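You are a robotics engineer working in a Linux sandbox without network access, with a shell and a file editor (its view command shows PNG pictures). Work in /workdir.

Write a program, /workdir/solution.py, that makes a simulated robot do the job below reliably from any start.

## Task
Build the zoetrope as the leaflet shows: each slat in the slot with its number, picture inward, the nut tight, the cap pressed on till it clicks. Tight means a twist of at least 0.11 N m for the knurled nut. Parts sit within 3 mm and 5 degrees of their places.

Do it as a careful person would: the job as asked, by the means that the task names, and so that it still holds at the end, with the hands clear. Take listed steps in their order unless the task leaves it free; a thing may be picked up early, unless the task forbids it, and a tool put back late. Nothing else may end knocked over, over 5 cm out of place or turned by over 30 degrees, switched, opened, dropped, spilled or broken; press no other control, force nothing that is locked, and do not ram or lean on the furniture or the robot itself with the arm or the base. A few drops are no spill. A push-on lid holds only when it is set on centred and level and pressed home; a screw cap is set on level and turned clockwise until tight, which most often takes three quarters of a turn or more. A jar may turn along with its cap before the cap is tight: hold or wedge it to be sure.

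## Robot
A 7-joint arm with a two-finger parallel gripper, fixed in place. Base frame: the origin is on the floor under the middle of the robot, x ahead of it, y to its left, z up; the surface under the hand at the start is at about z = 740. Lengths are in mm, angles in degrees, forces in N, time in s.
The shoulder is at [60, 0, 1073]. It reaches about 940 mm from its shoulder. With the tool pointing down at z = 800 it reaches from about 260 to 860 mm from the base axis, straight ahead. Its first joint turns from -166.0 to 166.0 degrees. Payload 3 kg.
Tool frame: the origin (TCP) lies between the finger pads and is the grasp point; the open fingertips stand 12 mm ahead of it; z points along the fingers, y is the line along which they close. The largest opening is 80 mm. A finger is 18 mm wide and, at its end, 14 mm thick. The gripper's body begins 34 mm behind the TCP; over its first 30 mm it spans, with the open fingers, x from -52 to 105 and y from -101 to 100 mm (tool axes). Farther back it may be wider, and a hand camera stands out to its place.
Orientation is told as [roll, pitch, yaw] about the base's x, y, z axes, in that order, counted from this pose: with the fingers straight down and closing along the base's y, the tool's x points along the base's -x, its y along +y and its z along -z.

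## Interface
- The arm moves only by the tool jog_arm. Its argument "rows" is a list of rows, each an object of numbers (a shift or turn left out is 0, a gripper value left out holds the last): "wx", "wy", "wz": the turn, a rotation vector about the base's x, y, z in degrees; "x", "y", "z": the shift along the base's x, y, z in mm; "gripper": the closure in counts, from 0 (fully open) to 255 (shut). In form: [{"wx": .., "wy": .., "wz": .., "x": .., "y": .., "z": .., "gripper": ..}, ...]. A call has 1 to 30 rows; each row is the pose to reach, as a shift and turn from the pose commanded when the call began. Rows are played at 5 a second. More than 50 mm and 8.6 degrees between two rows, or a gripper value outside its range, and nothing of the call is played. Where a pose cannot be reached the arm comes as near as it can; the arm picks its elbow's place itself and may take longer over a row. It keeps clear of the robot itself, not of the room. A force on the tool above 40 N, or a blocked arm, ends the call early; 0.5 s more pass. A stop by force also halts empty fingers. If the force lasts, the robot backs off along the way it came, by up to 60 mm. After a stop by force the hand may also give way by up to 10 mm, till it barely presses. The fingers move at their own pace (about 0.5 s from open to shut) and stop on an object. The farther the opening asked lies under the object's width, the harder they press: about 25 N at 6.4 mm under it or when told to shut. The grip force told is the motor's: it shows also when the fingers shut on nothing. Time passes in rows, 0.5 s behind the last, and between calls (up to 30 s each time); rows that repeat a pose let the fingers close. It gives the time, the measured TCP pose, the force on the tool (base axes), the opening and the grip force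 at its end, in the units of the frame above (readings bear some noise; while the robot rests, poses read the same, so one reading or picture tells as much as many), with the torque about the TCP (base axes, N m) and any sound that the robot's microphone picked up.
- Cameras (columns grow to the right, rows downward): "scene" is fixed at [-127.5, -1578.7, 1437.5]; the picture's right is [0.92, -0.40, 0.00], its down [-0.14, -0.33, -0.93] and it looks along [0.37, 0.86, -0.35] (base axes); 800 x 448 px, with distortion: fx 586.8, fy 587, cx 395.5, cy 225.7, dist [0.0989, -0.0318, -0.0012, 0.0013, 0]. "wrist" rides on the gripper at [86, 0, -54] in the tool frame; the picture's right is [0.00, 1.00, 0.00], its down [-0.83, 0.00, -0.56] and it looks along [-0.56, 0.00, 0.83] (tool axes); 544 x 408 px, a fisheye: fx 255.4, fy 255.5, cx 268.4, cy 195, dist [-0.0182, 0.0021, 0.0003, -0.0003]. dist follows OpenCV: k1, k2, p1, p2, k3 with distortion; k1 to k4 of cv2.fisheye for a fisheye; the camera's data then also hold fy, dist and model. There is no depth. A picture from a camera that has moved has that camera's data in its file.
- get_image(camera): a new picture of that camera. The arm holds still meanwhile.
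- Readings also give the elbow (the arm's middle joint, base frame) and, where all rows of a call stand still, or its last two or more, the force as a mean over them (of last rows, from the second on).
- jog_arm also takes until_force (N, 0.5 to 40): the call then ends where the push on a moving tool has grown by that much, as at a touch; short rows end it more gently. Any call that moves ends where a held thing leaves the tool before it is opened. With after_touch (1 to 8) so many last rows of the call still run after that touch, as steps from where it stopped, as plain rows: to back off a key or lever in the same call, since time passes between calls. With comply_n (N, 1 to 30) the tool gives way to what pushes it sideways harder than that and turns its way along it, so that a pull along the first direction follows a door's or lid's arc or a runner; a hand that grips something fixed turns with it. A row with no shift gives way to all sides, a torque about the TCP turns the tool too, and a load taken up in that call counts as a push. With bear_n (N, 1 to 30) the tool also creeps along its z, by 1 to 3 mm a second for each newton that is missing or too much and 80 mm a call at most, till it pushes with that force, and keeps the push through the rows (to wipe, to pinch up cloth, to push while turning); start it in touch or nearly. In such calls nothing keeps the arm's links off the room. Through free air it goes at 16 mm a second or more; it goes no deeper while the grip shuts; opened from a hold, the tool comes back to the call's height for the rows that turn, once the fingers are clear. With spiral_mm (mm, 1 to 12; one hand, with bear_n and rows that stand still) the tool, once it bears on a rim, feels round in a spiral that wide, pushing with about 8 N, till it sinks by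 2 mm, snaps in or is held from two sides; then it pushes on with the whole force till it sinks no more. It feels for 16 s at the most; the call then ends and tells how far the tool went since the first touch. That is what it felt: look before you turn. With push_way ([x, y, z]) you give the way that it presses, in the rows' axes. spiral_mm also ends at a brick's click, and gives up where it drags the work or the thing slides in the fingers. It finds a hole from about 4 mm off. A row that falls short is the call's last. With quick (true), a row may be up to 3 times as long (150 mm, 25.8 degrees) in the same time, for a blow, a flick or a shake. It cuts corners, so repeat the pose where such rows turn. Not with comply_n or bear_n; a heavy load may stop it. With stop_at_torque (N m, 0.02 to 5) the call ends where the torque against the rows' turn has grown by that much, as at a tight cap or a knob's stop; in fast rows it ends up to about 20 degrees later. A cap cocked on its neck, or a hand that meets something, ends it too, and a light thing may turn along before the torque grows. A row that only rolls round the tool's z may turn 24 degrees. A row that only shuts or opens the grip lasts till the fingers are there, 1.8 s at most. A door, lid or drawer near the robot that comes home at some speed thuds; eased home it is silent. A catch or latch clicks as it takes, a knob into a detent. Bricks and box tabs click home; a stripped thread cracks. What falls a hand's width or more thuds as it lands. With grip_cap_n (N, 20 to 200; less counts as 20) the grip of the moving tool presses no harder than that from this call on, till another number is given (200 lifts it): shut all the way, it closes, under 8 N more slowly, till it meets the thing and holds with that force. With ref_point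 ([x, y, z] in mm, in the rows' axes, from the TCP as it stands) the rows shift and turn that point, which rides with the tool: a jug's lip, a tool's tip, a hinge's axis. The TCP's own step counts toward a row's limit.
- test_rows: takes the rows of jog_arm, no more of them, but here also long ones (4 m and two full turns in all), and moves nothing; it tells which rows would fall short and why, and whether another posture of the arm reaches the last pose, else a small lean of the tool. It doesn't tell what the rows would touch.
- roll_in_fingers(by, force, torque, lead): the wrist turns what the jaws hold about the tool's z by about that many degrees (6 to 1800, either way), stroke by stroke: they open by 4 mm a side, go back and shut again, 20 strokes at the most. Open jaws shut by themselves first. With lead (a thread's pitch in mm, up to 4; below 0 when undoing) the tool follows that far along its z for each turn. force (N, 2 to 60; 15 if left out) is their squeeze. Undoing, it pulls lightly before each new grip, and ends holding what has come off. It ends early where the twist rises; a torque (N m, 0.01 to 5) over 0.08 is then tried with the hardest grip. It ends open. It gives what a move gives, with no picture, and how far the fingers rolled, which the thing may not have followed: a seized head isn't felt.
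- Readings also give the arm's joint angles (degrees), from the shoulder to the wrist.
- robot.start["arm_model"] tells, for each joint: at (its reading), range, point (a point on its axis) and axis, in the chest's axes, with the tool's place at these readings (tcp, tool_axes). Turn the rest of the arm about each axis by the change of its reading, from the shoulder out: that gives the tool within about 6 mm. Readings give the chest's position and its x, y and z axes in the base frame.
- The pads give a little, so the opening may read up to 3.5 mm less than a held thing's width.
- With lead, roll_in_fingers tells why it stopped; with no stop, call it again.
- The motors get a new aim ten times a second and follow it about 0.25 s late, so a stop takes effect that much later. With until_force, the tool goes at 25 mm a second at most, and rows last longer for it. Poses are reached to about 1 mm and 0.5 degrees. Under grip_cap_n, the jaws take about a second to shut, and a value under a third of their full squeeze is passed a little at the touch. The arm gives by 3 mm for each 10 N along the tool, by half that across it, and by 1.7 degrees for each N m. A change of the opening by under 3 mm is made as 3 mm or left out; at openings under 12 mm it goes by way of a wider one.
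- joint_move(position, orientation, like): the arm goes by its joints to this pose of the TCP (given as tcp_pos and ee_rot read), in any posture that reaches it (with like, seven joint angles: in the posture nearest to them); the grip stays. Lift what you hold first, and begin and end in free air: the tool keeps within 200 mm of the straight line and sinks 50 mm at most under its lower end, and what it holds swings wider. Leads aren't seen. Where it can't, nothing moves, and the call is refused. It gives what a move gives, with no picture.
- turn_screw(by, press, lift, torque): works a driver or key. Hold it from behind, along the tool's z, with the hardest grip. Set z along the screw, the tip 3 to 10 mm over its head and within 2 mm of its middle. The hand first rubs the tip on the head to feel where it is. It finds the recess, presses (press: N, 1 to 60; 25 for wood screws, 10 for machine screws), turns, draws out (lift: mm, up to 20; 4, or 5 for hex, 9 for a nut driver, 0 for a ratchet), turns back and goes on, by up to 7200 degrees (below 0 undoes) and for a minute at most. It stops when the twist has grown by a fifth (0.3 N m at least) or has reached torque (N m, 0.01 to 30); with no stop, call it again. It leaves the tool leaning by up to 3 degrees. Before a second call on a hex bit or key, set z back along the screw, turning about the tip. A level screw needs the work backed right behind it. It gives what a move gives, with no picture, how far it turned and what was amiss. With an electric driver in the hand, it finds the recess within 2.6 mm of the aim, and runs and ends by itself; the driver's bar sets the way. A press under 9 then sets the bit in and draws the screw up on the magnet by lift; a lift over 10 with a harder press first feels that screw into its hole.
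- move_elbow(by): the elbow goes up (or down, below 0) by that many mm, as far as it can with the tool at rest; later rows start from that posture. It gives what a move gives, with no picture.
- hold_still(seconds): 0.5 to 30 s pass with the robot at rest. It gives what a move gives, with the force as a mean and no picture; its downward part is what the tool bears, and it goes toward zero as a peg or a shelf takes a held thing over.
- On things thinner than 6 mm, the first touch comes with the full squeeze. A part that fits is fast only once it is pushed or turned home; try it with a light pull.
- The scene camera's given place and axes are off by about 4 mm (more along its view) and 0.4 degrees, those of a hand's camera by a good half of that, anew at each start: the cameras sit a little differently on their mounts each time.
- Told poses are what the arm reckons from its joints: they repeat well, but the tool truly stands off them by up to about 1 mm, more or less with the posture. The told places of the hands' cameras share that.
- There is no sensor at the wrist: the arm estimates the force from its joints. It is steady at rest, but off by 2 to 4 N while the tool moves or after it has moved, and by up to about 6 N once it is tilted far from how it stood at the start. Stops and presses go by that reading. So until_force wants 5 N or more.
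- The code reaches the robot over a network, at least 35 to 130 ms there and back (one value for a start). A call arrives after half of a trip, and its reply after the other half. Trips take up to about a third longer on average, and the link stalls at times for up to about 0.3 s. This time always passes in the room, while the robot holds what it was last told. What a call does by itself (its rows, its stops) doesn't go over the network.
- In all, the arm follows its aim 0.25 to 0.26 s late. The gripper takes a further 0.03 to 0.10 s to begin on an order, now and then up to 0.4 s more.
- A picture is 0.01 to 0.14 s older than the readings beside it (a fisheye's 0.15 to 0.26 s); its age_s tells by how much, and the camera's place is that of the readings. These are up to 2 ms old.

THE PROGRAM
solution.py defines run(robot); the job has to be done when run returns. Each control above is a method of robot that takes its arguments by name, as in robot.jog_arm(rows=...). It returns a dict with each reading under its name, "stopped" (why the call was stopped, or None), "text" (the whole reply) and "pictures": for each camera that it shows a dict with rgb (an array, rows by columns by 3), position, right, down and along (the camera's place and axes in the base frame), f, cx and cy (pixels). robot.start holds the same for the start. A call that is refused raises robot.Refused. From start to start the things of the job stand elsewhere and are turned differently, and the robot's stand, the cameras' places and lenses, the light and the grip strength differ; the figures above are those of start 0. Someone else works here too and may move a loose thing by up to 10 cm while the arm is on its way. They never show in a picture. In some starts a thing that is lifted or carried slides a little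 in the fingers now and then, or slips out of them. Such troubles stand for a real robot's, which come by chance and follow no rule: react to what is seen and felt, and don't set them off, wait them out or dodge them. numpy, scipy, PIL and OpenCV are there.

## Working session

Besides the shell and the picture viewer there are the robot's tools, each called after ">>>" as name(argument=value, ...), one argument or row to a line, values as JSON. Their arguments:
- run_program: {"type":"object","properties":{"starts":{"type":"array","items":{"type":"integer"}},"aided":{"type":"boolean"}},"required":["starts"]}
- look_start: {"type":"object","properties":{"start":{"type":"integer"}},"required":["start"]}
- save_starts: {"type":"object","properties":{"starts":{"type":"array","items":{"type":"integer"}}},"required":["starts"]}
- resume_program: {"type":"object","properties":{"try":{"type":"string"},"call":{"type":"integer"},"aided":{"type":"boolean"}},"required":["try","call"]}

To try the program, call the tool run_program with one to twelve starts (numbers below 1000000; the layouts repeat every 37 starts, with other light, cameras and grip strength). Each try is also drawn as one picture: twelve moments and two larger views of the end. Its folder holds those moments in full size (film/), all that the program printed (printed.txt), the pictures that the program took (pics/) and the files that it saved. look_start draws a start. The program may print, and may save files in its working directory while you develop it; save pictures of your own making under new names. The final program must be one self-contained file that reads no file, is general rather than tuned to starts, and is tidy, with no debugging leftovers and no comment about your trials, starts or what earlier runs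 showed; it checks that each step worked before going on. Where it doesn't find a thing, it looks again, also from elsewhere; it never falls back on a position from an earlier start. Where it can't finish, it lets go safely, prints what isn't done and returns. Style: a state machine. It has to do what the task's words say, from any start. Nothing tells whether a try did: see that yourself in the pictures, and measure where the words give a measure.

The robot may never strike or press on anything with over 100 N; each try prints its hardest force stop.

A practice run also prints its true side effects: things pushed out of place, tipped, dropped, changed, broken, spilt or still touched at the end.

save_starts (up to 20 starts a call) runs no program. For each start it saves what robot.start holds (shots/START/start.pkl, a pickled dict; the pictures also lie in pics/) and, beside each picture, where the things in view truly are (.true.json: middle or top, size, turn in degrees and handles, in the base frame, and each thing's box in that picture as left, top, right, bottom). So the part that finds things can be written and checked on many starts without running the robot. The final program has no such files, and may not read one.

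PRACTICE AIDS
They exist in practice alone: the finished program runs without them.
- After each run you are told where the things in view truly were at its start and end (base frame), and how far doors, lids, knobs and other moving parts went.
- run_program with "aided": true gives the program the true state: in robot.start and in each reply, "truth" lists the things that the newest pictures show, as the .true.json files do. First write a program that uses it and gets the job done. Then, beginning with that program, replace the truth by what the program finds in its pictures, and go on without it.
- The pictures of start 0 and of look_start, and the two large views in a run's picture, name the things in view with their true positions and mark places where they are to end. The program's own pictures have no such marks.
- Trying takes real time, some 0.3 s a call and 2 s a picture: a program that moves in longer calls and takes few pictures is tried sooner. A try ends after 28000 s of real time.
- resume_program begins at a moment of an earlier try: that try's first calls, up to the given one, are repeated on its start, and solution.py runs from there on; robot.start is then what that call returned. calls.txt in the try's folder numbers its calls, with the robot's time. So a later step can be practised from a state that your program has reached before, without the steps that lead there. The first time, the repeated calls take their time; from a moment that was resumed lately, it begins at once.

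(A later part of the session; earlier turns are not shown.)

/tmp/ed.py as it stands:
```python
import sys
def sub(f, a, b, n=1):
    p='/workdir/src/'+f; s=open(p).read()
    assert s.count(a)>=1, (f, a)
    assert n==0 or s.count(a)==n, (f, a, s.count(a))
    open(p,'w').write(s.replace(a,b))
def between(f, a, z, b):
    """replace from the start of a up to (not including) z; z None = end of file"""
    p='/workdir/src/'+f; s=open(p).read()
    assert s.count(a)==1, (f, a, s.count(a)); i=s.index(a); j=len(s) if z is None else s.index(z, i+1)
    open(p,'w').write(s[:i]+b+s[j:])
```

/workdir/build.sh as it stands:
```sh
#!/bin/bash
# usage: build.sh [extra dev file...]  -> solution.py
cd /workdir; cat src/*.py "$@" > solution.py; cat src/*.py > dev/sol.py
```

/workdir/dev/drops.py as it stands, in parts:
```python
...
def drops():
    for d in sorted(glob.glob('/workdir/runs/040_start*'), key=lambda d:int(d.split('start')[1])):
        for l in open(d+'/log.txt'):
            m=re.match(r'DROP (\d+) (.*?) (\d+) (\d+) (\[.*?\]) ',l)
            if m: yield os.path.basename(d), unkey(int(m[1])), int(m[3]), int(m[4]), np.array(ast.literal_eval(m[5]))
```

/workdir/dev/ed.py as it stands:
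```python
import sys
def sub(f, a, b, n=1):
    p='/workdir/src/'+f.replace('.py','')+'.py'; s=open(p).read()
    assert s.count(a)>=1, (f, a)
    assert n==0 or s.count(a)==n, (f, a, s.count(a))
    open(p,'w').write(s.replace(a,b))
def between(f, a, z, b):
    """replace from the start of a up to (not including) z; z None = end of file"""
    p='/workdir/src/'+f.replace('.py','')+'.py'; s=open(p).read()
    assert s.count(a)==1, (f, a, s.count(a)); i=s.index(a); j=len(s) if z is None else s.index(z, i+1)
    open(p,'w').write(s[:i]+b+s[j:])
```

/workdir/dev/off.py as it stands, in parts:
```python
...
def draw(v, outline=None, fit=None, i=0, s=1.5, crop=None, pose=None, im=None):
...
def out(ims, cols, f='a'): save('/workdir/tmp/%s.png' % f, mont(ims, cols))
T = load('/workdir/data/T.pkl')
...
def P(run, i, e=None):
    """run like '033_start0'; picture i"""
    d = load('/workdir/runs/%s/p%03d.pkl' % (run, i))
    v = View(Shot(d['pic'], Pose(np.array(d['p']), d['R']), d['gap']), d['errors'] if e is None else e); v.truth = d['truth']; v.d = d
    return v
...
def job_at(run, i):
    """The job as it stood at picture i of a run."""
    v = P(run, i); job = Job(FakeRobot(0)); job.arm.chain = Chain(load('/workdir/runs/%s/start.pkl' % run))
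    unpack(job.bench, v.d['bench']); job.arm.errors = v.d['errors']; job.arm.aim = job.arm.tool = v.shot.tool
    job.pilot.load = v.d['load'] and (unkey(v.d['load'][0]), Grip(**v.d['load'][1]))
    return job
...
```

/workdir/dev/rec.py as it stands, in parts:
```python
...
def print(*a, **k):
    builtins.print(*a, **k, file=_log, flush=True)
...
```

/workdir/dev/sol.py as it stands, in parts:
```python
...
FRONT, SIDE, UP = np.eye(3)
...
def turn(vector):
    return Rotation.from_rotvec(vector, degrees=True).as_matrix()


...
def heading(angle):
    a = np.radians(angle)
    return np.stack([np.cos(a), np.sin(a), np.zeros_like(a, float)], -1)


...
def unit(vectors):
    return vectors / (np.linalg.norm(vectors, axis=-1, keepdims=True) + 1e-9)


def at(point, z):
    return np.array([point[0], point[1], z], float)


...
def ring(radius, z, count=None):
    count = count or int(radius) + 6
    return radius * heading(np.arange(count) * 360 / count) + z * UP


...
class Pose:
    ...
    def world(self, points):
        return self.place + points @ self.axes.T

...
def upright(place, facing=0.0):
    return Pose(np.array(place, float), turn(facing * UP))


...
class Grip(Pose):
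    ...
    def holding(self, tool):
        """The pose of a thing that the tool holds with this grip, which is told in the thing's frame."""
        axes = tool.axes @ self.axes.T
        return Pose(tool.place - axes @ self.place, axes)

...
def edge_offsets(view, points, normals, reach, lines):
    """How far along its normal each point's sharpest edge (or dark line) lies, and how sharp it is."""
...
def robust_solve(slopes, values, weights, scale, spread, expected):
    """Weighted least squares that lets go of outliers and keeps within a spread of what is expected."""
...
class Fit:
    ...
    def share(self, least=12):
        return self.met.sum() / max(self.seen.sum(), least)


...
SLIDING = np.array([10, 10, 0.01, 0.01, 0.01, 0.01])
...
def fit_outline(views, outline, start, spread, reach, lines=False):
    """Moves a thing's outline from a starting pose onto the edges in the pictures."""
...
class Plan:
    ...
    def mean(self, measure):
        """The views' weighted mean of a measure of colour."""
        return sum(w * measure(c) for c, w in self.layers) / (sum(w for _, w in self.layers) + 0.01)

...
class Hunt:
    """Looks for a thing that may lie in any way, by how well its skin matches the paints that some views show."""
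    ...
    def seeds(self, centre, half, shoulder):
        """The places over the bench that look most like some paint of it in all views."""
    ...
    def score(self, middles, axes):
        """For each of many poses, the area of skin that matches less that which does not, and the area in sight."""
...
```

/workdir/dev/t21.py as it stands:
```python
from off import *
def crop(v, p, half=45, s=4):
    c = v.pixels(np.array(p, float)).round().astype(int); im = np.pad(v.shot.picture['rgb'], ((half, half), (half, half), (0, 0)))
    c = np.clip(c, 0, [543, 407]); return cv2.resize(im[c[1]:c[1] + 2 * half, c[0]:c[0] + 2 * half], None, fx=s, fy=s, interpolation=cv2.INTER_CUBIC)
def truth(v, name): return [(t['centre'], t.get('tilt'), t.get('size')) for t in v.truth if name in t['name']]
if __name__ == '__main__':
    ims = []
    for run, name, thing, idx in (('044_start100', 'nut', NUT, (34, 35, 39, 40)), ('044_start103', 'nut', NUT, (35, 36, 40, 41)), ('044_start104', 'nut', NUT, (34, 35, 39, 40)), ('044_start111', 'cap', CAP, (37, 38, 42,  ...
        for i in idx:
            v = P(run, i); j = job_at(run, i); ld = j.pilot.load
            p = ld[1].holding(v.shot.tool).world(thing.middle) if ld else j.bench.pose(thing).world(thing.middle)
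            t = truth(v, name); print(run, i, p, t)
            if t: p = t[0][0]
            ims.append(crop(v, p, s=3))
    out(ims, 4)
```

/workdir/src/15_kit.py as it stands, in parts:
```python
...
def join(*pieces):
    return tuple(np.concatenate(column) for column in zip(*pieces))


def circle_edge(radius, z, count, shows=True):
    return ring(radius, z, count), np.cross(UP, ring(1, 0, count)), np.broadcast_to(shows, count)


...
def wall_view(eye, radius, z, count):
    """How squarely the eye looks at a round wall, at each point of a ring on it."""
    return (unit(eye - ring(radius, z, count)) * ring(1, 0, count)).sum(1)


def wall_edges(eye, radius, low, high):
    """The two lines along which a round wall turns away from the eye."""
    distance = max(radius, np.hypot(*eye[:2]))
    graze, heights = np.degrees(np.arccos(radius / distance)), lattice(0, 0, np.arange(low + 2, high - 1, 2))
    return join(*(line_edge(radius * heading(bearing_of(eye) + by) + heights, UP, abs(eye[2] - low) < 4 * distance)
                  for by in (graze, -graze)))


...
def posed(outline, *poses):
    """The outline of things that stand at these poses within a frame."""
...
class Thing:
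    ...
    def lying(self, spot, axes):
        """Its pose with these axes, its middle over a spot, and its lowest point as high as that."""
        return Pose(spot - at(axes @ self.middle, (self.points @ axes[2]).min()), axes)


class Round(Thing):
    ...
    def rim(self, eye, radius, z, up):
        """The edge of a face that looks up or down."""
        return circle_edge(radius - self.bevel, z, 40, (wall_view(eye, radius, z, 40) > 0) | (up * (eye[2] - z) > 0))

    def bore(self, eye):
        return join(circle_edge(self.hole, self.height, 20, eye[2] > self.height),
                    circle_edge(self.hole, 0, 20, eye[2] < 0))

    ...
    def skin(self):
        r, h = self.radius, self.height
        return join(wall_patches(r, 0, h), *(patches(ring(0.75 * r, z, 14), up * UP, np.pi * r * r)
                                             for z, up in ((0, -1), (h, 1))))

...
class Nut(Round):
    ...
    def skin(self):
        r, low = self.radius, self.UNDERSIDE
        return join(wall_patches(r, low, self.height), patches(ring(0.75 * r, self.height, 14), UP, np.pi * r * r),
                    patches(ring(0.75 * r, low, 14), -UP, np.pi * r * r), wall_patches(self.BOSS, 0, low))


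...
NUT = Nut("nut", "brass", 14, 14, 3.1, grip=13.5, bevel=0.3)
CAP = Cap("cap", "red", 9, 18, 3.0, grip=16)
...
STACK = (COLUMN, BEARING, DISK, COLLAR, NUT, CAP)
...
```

```bash
cd /workdir; for s in 100 103 104 111 102; do echo "== $s"; grep -n -m1 "^FETCH \(nut\)" runs/044_start$s/log.txt >/dev/null; awk '/^FETCH nut/{f=1} f' runs/044_start$s/log.txt | head -24 | cut -c1-210; done
```

```text
== 100
FETCH nut t=254 p=34 c=170
THREAD nut t=267 p=35 c=180
   ! 181 jog_arm t=269 [637.4, -10.1, 906.7] 0.0 stopped in row 5: the held thing left the tool; the commanded pose is now the measured one ['heard: thud'] 0.4 
  TROUBLE a move ended early: stopped in row 5: the held thing left the tool; the commanded pose is now the measured one
RECOVER nut t=269 p=35 c=181
  TROUBLE a move ended early: stopped in row 5: the held thing left the tool; the commanded pose is now the measured one
SEARCH nut t=272 p=35 c=183
FETCH nut t=294 p=39 c=197
THREAD nut t=306 p=40 c=207
   sink -1.3 of 24.0 [388.  279.1 875.9] [0.1, -1.1, 1.8]
TIGHTEN nut t=325 p=41 c=217
   twist [np.float64(0.03)] grip 42.1
   twist [np.float64(0.03), np.float64(0.04)] grip 42.2
   twist [np.float64(0.03), np.float64(0.04), np.float64(0.02)] grip 42.1
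   twist [np.float64(0.03), np.float64(0.04), np.float64(0.02), np.float64(0.06)] grip 42.2
   twist [np.float64(0.03), np.float64(0.04), np.float64(0.02), np.float64(0.06), np.float64(0.12)] grip 41.7
  TROUBLE the nut is not tight
RECOVER nut t=594 p=41 c=235
FETCH nut t=598 p=41 c=238
  TROUBLE the nut is not where it was
SEARCH nut t=598 p=41 c=238
   hunt p45 0.00 -0.00 [388. 279. 859.] tilt 0
   hunt p49 0.19 0.12 0.00 -0.01 [473. 277. 845.] tilt 22
   hunt p56 0.51 0.27 0.21 0.14 0.11 0.00 -0.01 [427. 336. 808.] tilt 34
== 103
FETCH nut t=303 p=35 c=199
THREAD nut t=319 p=36 c=209
   ! 210 jog_arm t=320 [753.5, 180.3, 877.1] 0.0 stopped in row 4: the held thing left the tool; the commanded pose is now the measured one [] 1.7 
  TROUBLE a move ended early: stopped in row 4: the held thing left the tool; the commanded pose is now the measured one
RECOVER nut t=320 p=36 c=210
  TROUBLE a move ended early: stopped in row 4: the held thing left the tool; the commanded pose is now the measured one
SEARCH nut t=325 p=36 c=213
FETCH nut t=345 p=40 c=227
FETCH nut t=354 p=41 c=232
THREAD nut t=367 p=42 c=242
   sink -0.3 of 24.0 [351.7 418.1 875.7] [0.7, -1.3, 3.7]
   sink -0.4 of 24.0 [353.9 422.  875.7] [-0.4, -2.5, 3.0]
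   sink -0.2 of 24.0 [352.3 419.2 875.7] [-1.0, -2.5, 2.1]
   sink -0.4 of 24.0 [351.  417.  875.7] [-0.1, -1.9, 2.4]
   sink -0.4 of 24.0 [350.5 418.7 875.7] [-0.2, -2.2, 0.4]
   sink -0.2 of 24.0 [352.8 417.4 875.7] [-1.7, -2.4, 2.1]
   sink -0.1 of 24.0 [353.  420.3 875.7] [-0.9, -0.5, 2.4]
   sink -0.5 of 24.0 [350.4 415.8 875.7] [-0.4, -1.8, 3.0]
  TROUBLE the nut does not go in
RECOVER nut t=414 p=43 c=271
THREAD nut t=418 p=43 c=273
   sink -0.2 of 24.0 [351.7 418.  875.7] [-0.8, -0.2, 4.0]
   sink 0.1 of 24.0 [353.9 421.9 875.7] [0.5, -1.9, 4.3]
   sink 0.2 of 24.0 [352.3 419.1 875.7] [-1.1, -1.3, 1.3]
== 104
FETCH nut t=249 p=34 c=169
THREAD nut t=262 p=35 c=179
   ! 180 jog_arm t=264 [739.0, -49.7, 870.2] 0.0 stopped in row 4: the held thing left the tool; the commanded pose is now the measured one [] 1.9 
  TROUBLE a move ended early: stopped in row 4: the held thing left the tool; the commanded pose is now the measured one
RECOVER nut t=264 p=35 c=180
  TROUBLE a move ended early: stopped in row 4: the held thing left the tool; the commanded pose is now the measured one
SEARCH nut t=269 p=35 c=183
FETCH nut t=290 p=39 c=197
THREAD nut t=302 p=40 c=207
   sink -2.4 of 24.0 [363.9 268.4 876.6] [1.7, 1.4, -0.1]
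   sink 10.9 of 24.0 [363.9 263.9 876.6] [2.0, 1.4, -0.7]
TIGHTEN nut t=320 p=41 c=217
   ! 218 roll_in_fingers t=339 [364.3, 268.9, 876.1] 12.2 the grip shut on nothing [] -0.5 
   twist [np.float64(0.0)] grip 21.8
   twist [np.float64(0.0), np.float64(0.0)] grip 21.6
   twist [np.float64(0.0), np.float64(0.0), np.float64(0.01)] grip 22.1
   twist [np.float64(0.0), np.float64(0.0), np.float64(0.01), np.float64(-0.02)] grip 22.3
   twist [np.float64(0.0), np.float64(0.0), np.float64(0.01), np.float64(-0.02), np.float64(-0.01)] grip 21.8
  TROUBLE the nut is not tight
RECOVER nut t=528 p=41 c=235
FETCH nut t=532 p=41 c=238
  TROUBLE the nut is not where it was
SEARCH nut t=532 p=41 c=238
   hunt p45 0.00 -0.00 [364. 268. 860.] tilt 0
== 111
FETCH nut t=252 p=34 c=170
THREAD nut t=267 p=35 c=180
   sink 18.4 of 24.0 [462.3  11.8 876.5] [0.0, -0.2, 1.5]
TIGHTEN nut t=279 p=36 c=187
   ! 190 roll_in_fingers t=433 [463.0, 12.3, 867.7] 40.6 the twist at the wrist rose to the torque asked for [] 0.8 
   twist [np.float64(0.1)] grip 27.7
   twist [np.float64(0.1), np.float64(0.15)] grip 28.2
   twist [np.float64(0.1), np.float64(0.15), np.float64(0.24)] grip 28.1
FETCH cap t=447 p=37 c=203
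THREAD cap t=464 p=38 c=214
   ! 215 jog_arm t=465 [366.3, -538.1, 909.1] 0.0 stopped in row 5: the held thing left the tool; the commanded pose is now the measured one ['heard: thud'] 0.3 
  TROUBLE a move ended early: stopped in row 5: the held thing left the tool; the commanded pose is now the measured one
RECOVER cap t=465 p=38 c=215
  TROUBLE a move ended early: stopped in row 5: the held thing left the tool; the commanded pose is now the measured one
SEARCH cap t=468 p=38 c=217
FETCH cap t=491 p=42 c=231
THREAD cap t=504 p=43 c=241
   sink -0.2 of 12.0 [462.6  11.8 876.5] [0.0, -0.7, 0.0]
   sink 1.1 of 12.0 [463.8   7.4 876.5] [-0.4, -0.4, 1.1]
   sink -0.2 of 12.0 [463.   10.5 876.5] [0.7, -0.7, -0.2]
   sink -0.5 of 12.0 [462.3  13.  876.5] [-2.1, -0.2, 7.1]
   sink -0.1 of 12.0 [463.9  12.1 876.5] [0.8, -0.4, 0.1]
   sink -0.4 of 12.0 [461.4  11.4 876.5] [-0.4, -0.8, -0.1]
   sink 0.1 of 12.0 [463.3   9.3 876.5] [0.0, -1.4, 0.5]
== 102
FETCH nut t=250 p=35 c=175
THREAD nut t=264 p=36 c=185
   sink 18.1 of 24.0 [ 401.4 -100.3  876. ] [0.3, -1.3, 0.1]
TIGHTEN nut t=275 p=37 c=192
   ! 196 roll_in_fingers t=433 [401.6, -100.5, 865.9] 42.7 the twist at the wrist rose to the torque asked for [] 2.1 
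   twist [np.float64(0.12)] grip 23.0
   twist [np.float64(0.12), np.float64(0.1)] grip 23.1
   twist [np.float64(0.12), np.float64(0.1), np.float64(0.34)] grip 22.7
  TROUBLE the nut is not where it was
SEARCH nut t=446 p=38 c=209
   hunt p42 0.19 0.02 0.02 [449. -56. 814.] tilt 30
   hunt p46 0.20 0.18 0.18 [448. -57. 812.] tilt 18
   hunt p53 0.25 0.25 0.23 [ 401. -101.  858.] tilt 3
   hunt p57 0.22 0.10 0.09 0.09 [ 403. -100.  861.] tilt 21
   hunt p61 0.07 0.07 -0.16 -0.18 [ 402. -100.  858.] tilt 5
   hunt p68 0.28 0.27 0.25 0.25 [ 402. -100.  862.] tilt 15
   hunt p72 0.13 0.11 0.02 -0.02 [ 402. -100.  858.] tilt 9
   hunt p76 0.37 0.36 0.29 0.28 [449. -54. 812.] tilt 17
   slow SEARCH 42
  TROUBLE the nut is not to be found
GIVE_UP nut t=644 p=76 c=334
Stopped, as the nut is not to be found. Not done: nut, cap, slat 1, slat 2, slat 3, slat 4, slat 5, slat 6, slat 7, slat 8, slat 9, slat 10, slat 11, slat 12, hoop
END calls 336 done 4
```

```bash
cd /workdir/dev; cat drops.py; cat > t24.py <<'E'
from drops import *
from t21 import crop
cases=[('044_start100',NUT,35,39),('044_start103',NUT,36,40),('044_start104',NUT,35,39),('044_start111',CAP,38,42)]+[(r,t,a,b) for r,t,a,b,p in drops() if t in STACK]
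for run,thing,a,b in cases:
    job=job_at(run,a); vs=[P(run,i) for i in range(a,b)]
    ts=[t for v in vs for t in v.truth if thing.name in t['name']]
    print(run,thing.name,a,b,ts and (ts[0]['centre'],ts[0].get('tilt'),ts[0].get('yaw')))
E
python3 t24.py
```

```text
from off import *
import re, ast
def drops():
    for d in sorted(glob.glob('/workdir/runs/040_start*'), key=lambda d:int(d.split('start')[1])):
        for l in open(d+'/log.txt'):
            m=re.match(r'DROP (\d+) (.*?) (\d+) (\d+) (\[.*?\]) ',l)
            if m: yield os.path.basename(d), unkey(int(m[1])), int(m[3]), int(m[4]), np.array(ast.literal_eval(m[5]))
044_start100 nut 35 39 []
044_start103 nut 36 40 []
044_start104 nut 35 39 []
044_start111 cap 38 42 []
040_start7 cap 23 29 []
040_start7 nut 30 36 []
040_start12 bearing 25 31 ([198.0, 600.0, 745.0], 0, 59.0)
040_start13 cap 23 29 []
040_start13 bearing 31 37 ([363.0, 405.0, 745.0], 0, -93.0)
040_start15 column 23 29 []
040_start15 nut 30 36 []
040_start17 column 24 30 ([596.0, 258.0, 758.0], 90, -81.0)
040_start17 bearing 31 37 ([290.0, 334.0, 745.0], 0, -180.0)
040_start18 cap 23 29 []
040_start18 nut 30 36 []
040_start20 column 23 29 ([98.0, 687.0, 758.0], 0, 101.0)
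040_start20 collar 30 36 ([657.0, 134.0, 745.0], 0, 153.0)
040_start22 cap 23 29 []
040_start22 bearing 30 36 ([43.0, 809.0, 745.0], 0, 101.0)
040_start23 cap 23 29 []
040_start23 nut 30 36 []
040_start26 cap 24 30 []
040_start28 column 23 29 ([391.0, 294.0, 758.0], 0, 88.0)
040_start28 nut 30 36 []
040_start30 column 23 29 ([130.0, 623.0, 758.0], 0, -135.0)
040_start30 nut 30 36 []
```

```bash
cd /workdir; ./build.sh; cd dev; cat > t24.py <<'E'
from drops import *
from t21 import crop
cases=[('044_start100',NUT,35,39,[637,-10,900]),('044_start103',NUT,36,40,[753,180,900]),('044_start104',NUT,35,39,[739,-50,900]),('044_start111',CAP,38,42,[366,-538,900])]+[(r,t,a,b,p) for r,t,a,b,p in drops() if t in (NUT,CAP)]
ims=[]
WIDE=np.array([5,5,3,12,12,0.01])
for run,thing,a,b,p in cases:
    job=job_at(run,a); vs=[P(run,i) for i in range(a,b)]; t0=time.time()
    h=Hunt(thing,vs,job.bench)
    res=h.best([],h.seeds(np.array(p,float),200,job.arm.chain.shoulder))
    q,pose=res[0]; mid=pose.world(thing.middle)
    best={}
    for tilt in (0,40,90,180):
        for way in range(0,360,30) if tilt%180 else (0,):
            g=thing.lying(at(mid,job.bench.table),turn(way*UP)@turn(tilt*SIDE))
            f=fit_outline(vs,thing.outline,g,WIDE,4)
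            m,s=h.score(f.pose.world(thing.middle)[None],f.pose.axes[None])
            best[tilt]=max(best.get(tilt,(0,)),(round(f.share(60),2),round(float(m[0]/(s[0]+1)),2),round(f.pose.tilt),way,f))
    print(run[4:],thing.name,'%.2f'%q,mid.round(),'tilt %.0f'%pose.tilt,{k:v[:3] for k,v in best.items()},'%.0fs'%(time.time()-t0),flush=True)
    f=max(best.values())[-1]; i=int(np.argmax([s.sum()/np.linalg.norm(v.origin-mid) for v,s in zip(vs,f.seen)]))
    ims.append(crop(vs[i],mid,25,4)); im=draw(vs[i],thing.outline,f,i,s=4,crop=100).copy(); ims.append(np.pad(im,((0,200-im.shape[0]),(0,200-im.shape[1]),(0,0))))
out(ims,8)
E
python3 t24.py
```

```text
start100 nut 0.62 [669. -40. 746.] tilt 176 {0: (np.float64(0.66), 0.62, 4), 40: (np.float64(0.61), 0.56, 50), 90: (np.float64(0.4), 0.36, 84), 180: (np.float64(0.64), 0.59, 176)} 4s
start103 nut 0.59 [729. 220. 745.] tilt 176 {0: (np.float64(0.65), 0.59, 3), 40: (np.float64(0.47), 0.4, 56), 90: (np.float64(0.41), 0.27, 84), 180: (np.float64(0.62), 0.56, 178)} 2s
start104 nut 0.43 [703. -59. 748.] tilt 177 {0: (np.float64(0.64), 0.59, 4), 40: (np.float64(0.57), 0.51, 45), 90: (np.float64(0.39), 0.35, 80), 180: (np.float64(0.6), 0.54, 177)} 2s
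start111 cap 0.53 [ 374. -487.  752.] tilt 18 {0: (np.float64(0.77), 0.42, 11), 40: (np.float64(0.95), 0.45, 71), 90: (np.float64(0.96), 0.46, 79), 180: (np.float64(0.57), 0.49, 163)} 2s
start7 cap 0.62 [711. 144. 748.] tilt 6 {0: (np.float64(0.86), 0.41, 6), 40: (np.float64(0.82), 0.42, 7), 90: (np.float64(0.61), 0.3, 82), 180: (np.float64(0.67), 0.53, 173)} 8s
start7 nut 0.44 [763.   0. 753.] tilt 170 {0: (np.float64(0.79), 0.82, 9), 40: (np.float64(0.79), 0.79, 12), 90: (np.float64(0.3), 0.46, 92), 180: (np.float64(0.43), 0.83, 170)} 4s
start13 cap 0.77 [418. 182. 748.] tilt 9 {0: (np.float64(0.99), 0.47, 8), 40: (np.float64(0.98), 0.48, 9), 90: (np.float64(0.72), 0.4, 101), 180: (np.float64(0.69), 0.55, 170)} 7s
start15 nut 0.79 [ 311. -453.  747.] tilt 8 {0: (np.float64(0.79), 0.84, 2), 40: (np.float64(0.8), 0.82, 7), 90: (np.float64(0.36), 0.71, 106), 180: (np.float64(0.38), 0.82, 179)} 4s
start18 cap 0.90 [718. 146. 747.] tilt 177 {0: (np.float64(1.0), 0.37, 1), 40: (np.float64(1.0), 0.4, 2), 90: (np.float64(0.64), 0.25, 83), 180: (np.float64(0.9), 0.66, 177)} 7s
start18 nut 0.49 [553. 167. 747.] tilt 169 {0: (np.float64(0.78), 0.76, 9), 40: (np.float64(0.8), 0.78, 10), 90: (np.float64(0.46), 0.57, 88), 180: (np.float64(0.62), 0.73, 174)} 4s
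start22 cap 0.73 [760. 152. 749.] tilt 3 {0: (np.float64(0.95), 0.46, 3), 40: (np.float64(0.93), 0.48, 4), 90: (np.float64(0.62), 0.37, 86), 180: (np.float64(0.68), 0.62, 177)} 6s
start23 cap 0.73 [ 327. -367.  749.] tilt 5 {0: (np.float64(0.93), 0.46, 5), 40: (np.float64(0.94), 0.47, 3), 90: (np.float64(0.66), 0.34, 80), 180: (np.float64(0.69), 0.59, 175)} 8s
start23 nut 0.81 [337. -90. 747.] tilt 9 {0: (np.float64(0.81), 0.64, 7), 40: (np.float64(0.84), 0.63, 9), 90: (np.float64(0.37), 0.58, 99), 180: (np.float64(0.38), 0.59, 178)} 6s
start26 cap 0.70 [825. -21. 751.] tilt 33 {0: (np.float64(0.94), 0.45, 32), 40: (np.float64(0.95), 0.43, 32), 90: (np.float64(0.74), 0.29, 79), 180: (np.float64(0.64), 0.49, 148)} 8s
start28 nut 0.50 [ 276. -537.  746.] tilt 175 {0: (np.float64(0.78), 0.51, 6), 40: (np.float64(0.63), 0.56, 20), 90: (np.float64(0.43), 0.52, 83), 180: (np.float64(0.6), 0.5, 175)} 5s
start30 nut 0.82 [739. -51. 746.] tilt 4 {0: (np.float64(0.81), 0.74, 3), 40: (np.float64(0.83), 0.72, 10), 90: (np.float64(0.41), 0.63, 101), 180: (np.float64(0.45), 0.78, 171)} 4s
```

View /workdir/tmp/a.png

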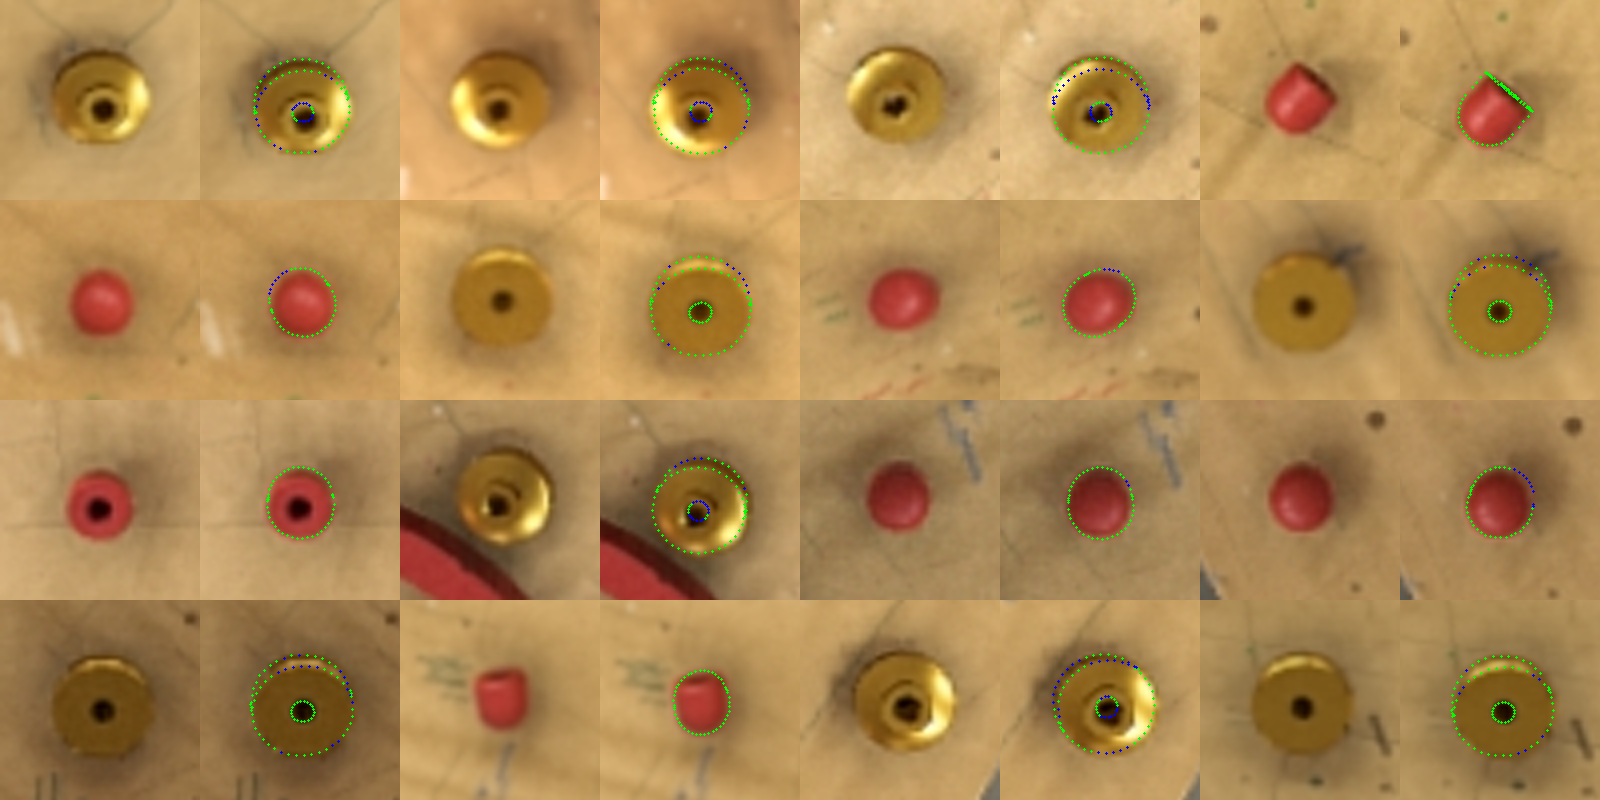

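```bash
cd /workdir/dev; cat > t25.py <<'E'
from drops import *
from t21 import crop
ims=[]
for run,thing,idx,mid in (('044_start100',NUT,(39,40),[669,-40,746]),('044_start103',NUT,(40,41,42),[729,220,746]),('044_start104',NUT,(39,40),[703,-59,746]),('044_start111',CAP,(42,43),[374,-487,748]),('044_start101',NUT,(34,35,36),None)):
    for i in idx:
        v=P(run,i); j=job_at(run,i); ld=j.pilot.load
        p=ld[1].holding(v.shot.tool).world(thing.middle) if ld else (mid or j.bench.pose(thing).world(thing.middle))
        ims.append(crop(v,p,45,4))
out(ims,4)
E
python3 t25.py
```

```text
(no output)
```

View /workdir/tmp/a.png

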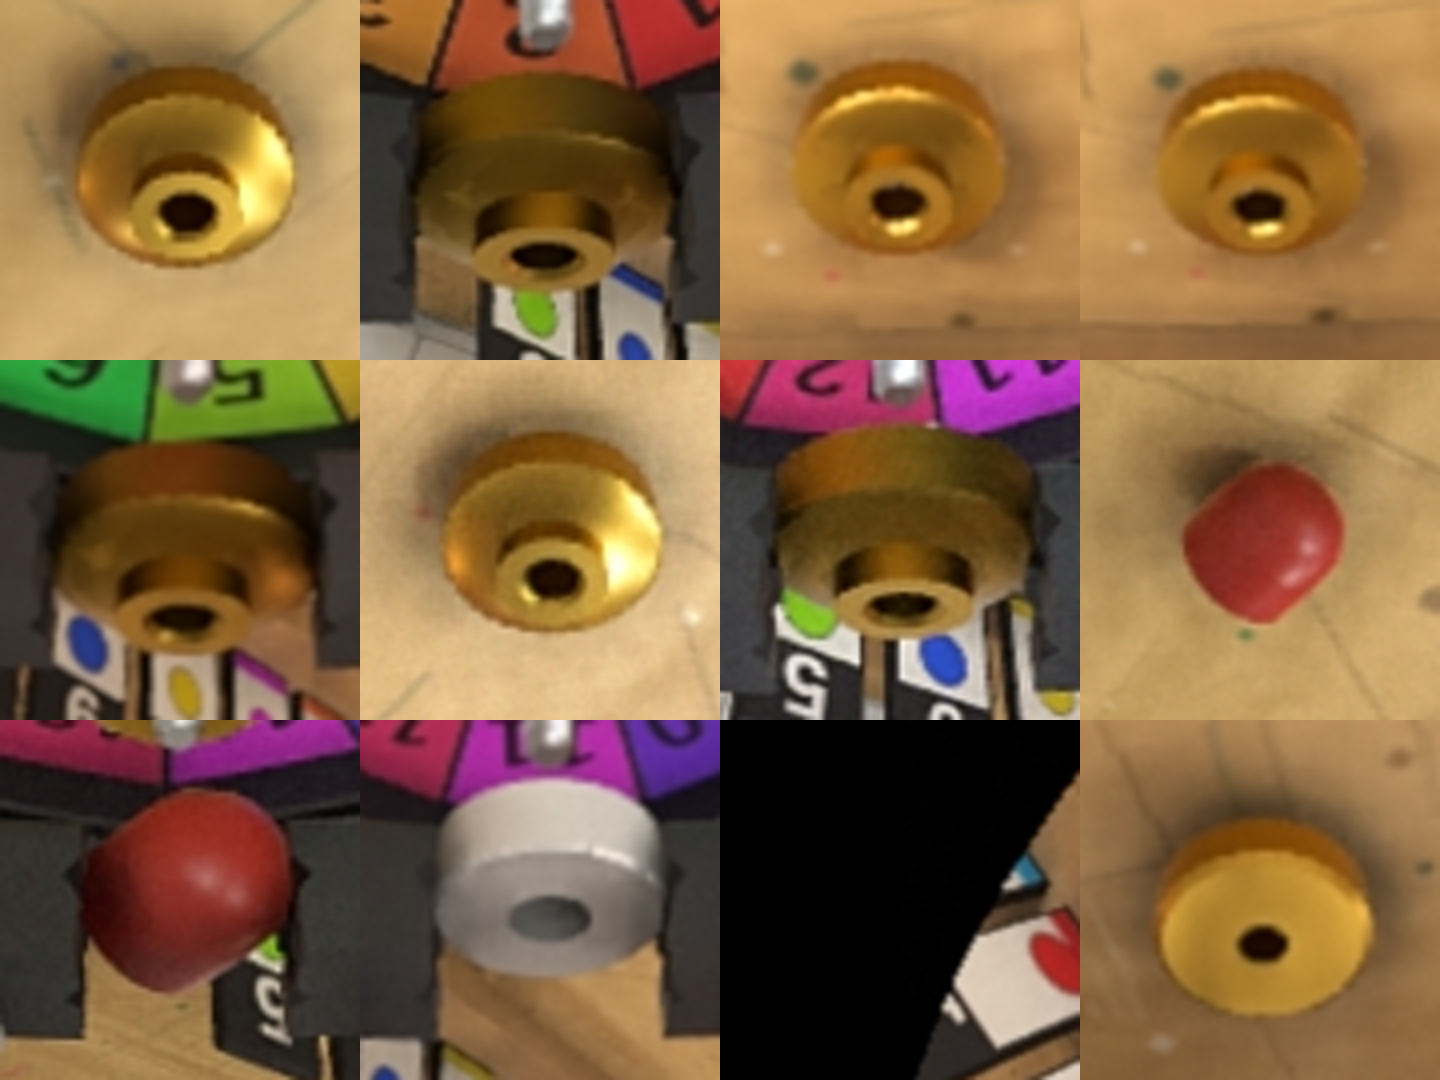

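```bash
cd /workdir/dev; cat > t26.py <<'E'
from drops import *
from t21 import crop
cases=[('044_start100',[35,36,37,38,39],[669,-40]),('044_start103',[36,37,38,39,40,41],[729,220]),('044_start104',[35,36,37,38,39],[703,-59])]
for run,idx,p in cases:
    vs=[P(run,i) for i in idx]; table=vs[0].d['bench']['table']
    for name,r,z,sign in (('boss top',6.5,14,1),('bore',3.1,14,0),('rim top',14,7,1),('rim bottom',14,0,-1),('boss root',6.5,9.5,-1)):
        # free radius and height of one circle
        f0=fit_outline(vs,posed(NUT.outline,NUT.lying(0*UP,turn(180*SIDE))),upright(at(p,table)),SLIDING,4)
        c=f0.pose.place; x=np.array([r,z],float)
        for it in range(4):
            A=[];b=[];w=[]
            for v in vs:
                eye=v.origin-c; pts,tan,_=circle_edge(x[0],x[1],40); shows=wall_view(eye,x[0],x[1],40)>0 if sign<0 else np.ones(40,bool)
                n=unit(np.cross(tan,pts-eye)); off,sh,ins=edge_offsets(v,pts+c,n,1.5,False)
                A.append(np.c_[(n*ring(1,0,40)).sum(1),n[:,2]]); b.append(off); w.append(np.clip(sh/.08,0,1)**2*shows*(130/np.linalg.norm(eye))**2)
            st,left=robust_solve(np.concatenate(A),np.concatenate(b),np.concatenate(w),.4,np.array([3,3.]),np.zeros(2)); x+=st
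        print(run,name,x,(np.concatenate(w)>0.02).mean().round(2))
E
python3 t26.py
```

```text
044_start100 boss top [ 7.06 14.57] 0.7
044_start100 bore [ 3.27 13.53] 1.0
044_start100 rim top [14.16  8.38] 0.92
044_start100 rim bottom [14.47  2.05] 0.41
044_start100 boss root [5.64 8.43] 0.39
044_start103 boss top [ 6.92 13.38] 0.64
044_start103 bore [ 3.12 12.57] 0.97
044_start103 rim top [14.39  7.13] 0.94
044_start103 rim bottom [14.07  0.23] 0.42
044_start103 boss root [4.48 6.09] 0.39
044_start104 boss top [ 7.61 14.93] 0.66
044_start104 bore [ 3.11 12.97] 1.0
044_start104 rim top [14.18  7.79] 0.92
044_start104 rim bottom [14.46  1.42] 0.42
044_start104 boss root [ 6.4  12.97] 0.32
```

```bash
cd /workdir/dev; python3 - <<'E'
from ed import *
between('15_kit', '    BOSS, UNDERSIDE = 7, 6', '    @cached_property\n    def skin(self):\n        r, low', '''    BOSS, NECK, UNDERSIDE = 7, 4, 6.5
    stances = (180 * SIDE, *(tilt * heading(way) for tilt, way in product((40, 90), range(0, 360, 45))))

    def outline(self, eye):
        r, low, high = self.radius, self.UNDERSIDE, self.height
        points, tangents, shows = join(self.rim(eye, self.BOSS, 0, -1), wall_edges(eye, self.BOSS, 0, self.NECK))
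        passing = points + (eye - points) * ((low - points[:, 2:]) / (eye[2] - points[:, 2:] + 1e-9))
        boss = points, tangents, shows & ((eye[2] < low) | (np.hypot(*passing.T[:2]) > r))
        return join(self.rim(eye, r, low, -1), self.rim(eye, r, high, 1), wall_edges(eye, r, low, high), boss,
                    self.bore(eye))

''')
E
cd ..; ./build.sh; cd dev; cat > t24.py <<'E'
from drops import *
from t21 import crop
cases=[('044_start100',NUT,35,39,[669,-40]),('044_start103',NUT,36,40,[729,220]),('044_start104',NUT,35,39,[703,-59]),('044_start111',CAP,38,42,[374,-487]),
 ('044_start100',NUT,39,40,[669,-40]),('044_start103',NUT,40,41,[729,220]),('044_start104',NUT,39,40,[703,-59]),('044_start111',CAP,42,43,[374,-487])]
mids=[[711,144],[763,0],[418,182],[311,-453],[718,146],[553,167],[760,152],[327,-367],[337,-90],[825,-21],[276,-537],[739,-51]]
cases+=[(r,t,a,b,m) for (r,t,a,b,p),m in zip([d for d in drops() if d[1] in (NUT,CAP)],mids)]
truths=[180,180,180,90]*2+[0,0,0,0,180,180,0,0,0,90,180,0]
SP=np.array([10,10,.01,.01,.01,20])
for (run,thing,a,b,p),tt in zip(cases,truths):
    job=job_at(run,a); vs=[P(run,i) for i in range(a,b)]; t0=time.time()
    best={}
    for tilt in (0,40,90,180) if thing is NUT else (0,90,180):
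        for way in range(0,360,45) if tilt%180 else (0,):
            f=fit_outline(vs,posed(thing.outline,thing.lying(0*UP,turn(tilt*SIDE))),upright(at(p,job.bench.table),way),SP,5)
            best[tilt]=max(best.get(tilt,(0,)),(round(float(f.share(40)),2),int(f.met.sum()),round(f.pose.facing)))
    print(run[4:],thing.name,len(vs),'true',tt,{k:v[:2] for k,v in best.items()},'%.0fs'%(time.time()-t0),flush=True)
E
python3 t24.py
```

```text
start100 nut 4 true 180 {0: (0.55, 185), 40: (0.37, 140), 90: (0.37, 174), 180: (0.64, 324)} 2s
start103 nut 4 true 180 {0: (0.52, 177), 40: (0.37, 137), 90: (0.35, 163), 180: (0.58, 295)} 1s
start104 nut 4 true 180 {0: (0.54, 185), 40: (0.38, 143), 90: (0.39, 171), 180: (0.58, 297)} 1s
start111 cap 4 true 90 {0: (0.5, 93), 90: (0.81, 217), 180: (0.34, 119)} 1s
start100 nut 1 true 180 {0: (0.57, 48), 40: (0.55, 40), 90: (0.4, 38), 180: (0.79, 99)} 1s
start103 nut 1 true 180 {0: (0.51, 42), 40: (0.5, 30), 90: (0.44, 55), 180: (0.74, 93)} 1s
start104 nut 1 true 180 {0: (0.6, 50), 40: (0.52, 31), 90: (0.4, 35), 180: (0.71, 89)} 1s
start111 cap 1 true 90 {0: (0.62, 28), 90: (0.83, 38), 180: (0.39, 34)} 0s
start7 cap 6 true 0 {0: (0.87, 223), 90: (0.55, 221), 180: (0.43, 218)} 1s
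start7 nut 6 true 0 {0: (0.79, 384), 40: (0.5, 267), 90: (0.46, 322), 180: (0.4, 292)} 2s
start13 cap 6 true 0 {0: (1.0, 268), 90: (0.59, 237), 180: (0.43, 220)} 1s
start15 nut 6 true 0 {0: (0.77, 376), 40: (0.51, 268), 90: (0.48, 340), 180: (0.41, 297)} 2s
start18 cap 6 true 180 {0: (0.48, 122), 90: (0.62, 250), 180: (0.89, 447)} 1s
start18 nut 6 true 180 {0: (0.72, 344), 40: (0.44, 222), 90: (0.41, 299), 180: (0.59, 429)} 2s
start22 cap 6 true 0 {0: (0.94, 242), 90: (0.59, 260), 180: (0.46, 232)} 1s
start23 cap 6 true 0 {0: (0.98, 251), 90: (0.6, 241), 180: (0.46, 236)} 1s
start23 nut 6 true 0 {0: (0.79, 380), 40: (0.5, 266), 90: (0.47, 334), 180: (0.4, 289)} 2s
start26 cap 6 true 90 {0: (0.63, 146), 90: (0.66, 238), 180: (0.34, 147)} 1s
start28 nut 6 true 180 {0: (0.66, 321), 40: (0.45, 239), 90: (0.38, 245), 180: (0.66, 483)} 2s
start30 nut 6 true 0 {0: (0.82, 399), 40: (0.53, 283), 90: (0.48, 339), 180: (0.42, 309)} 2s
```

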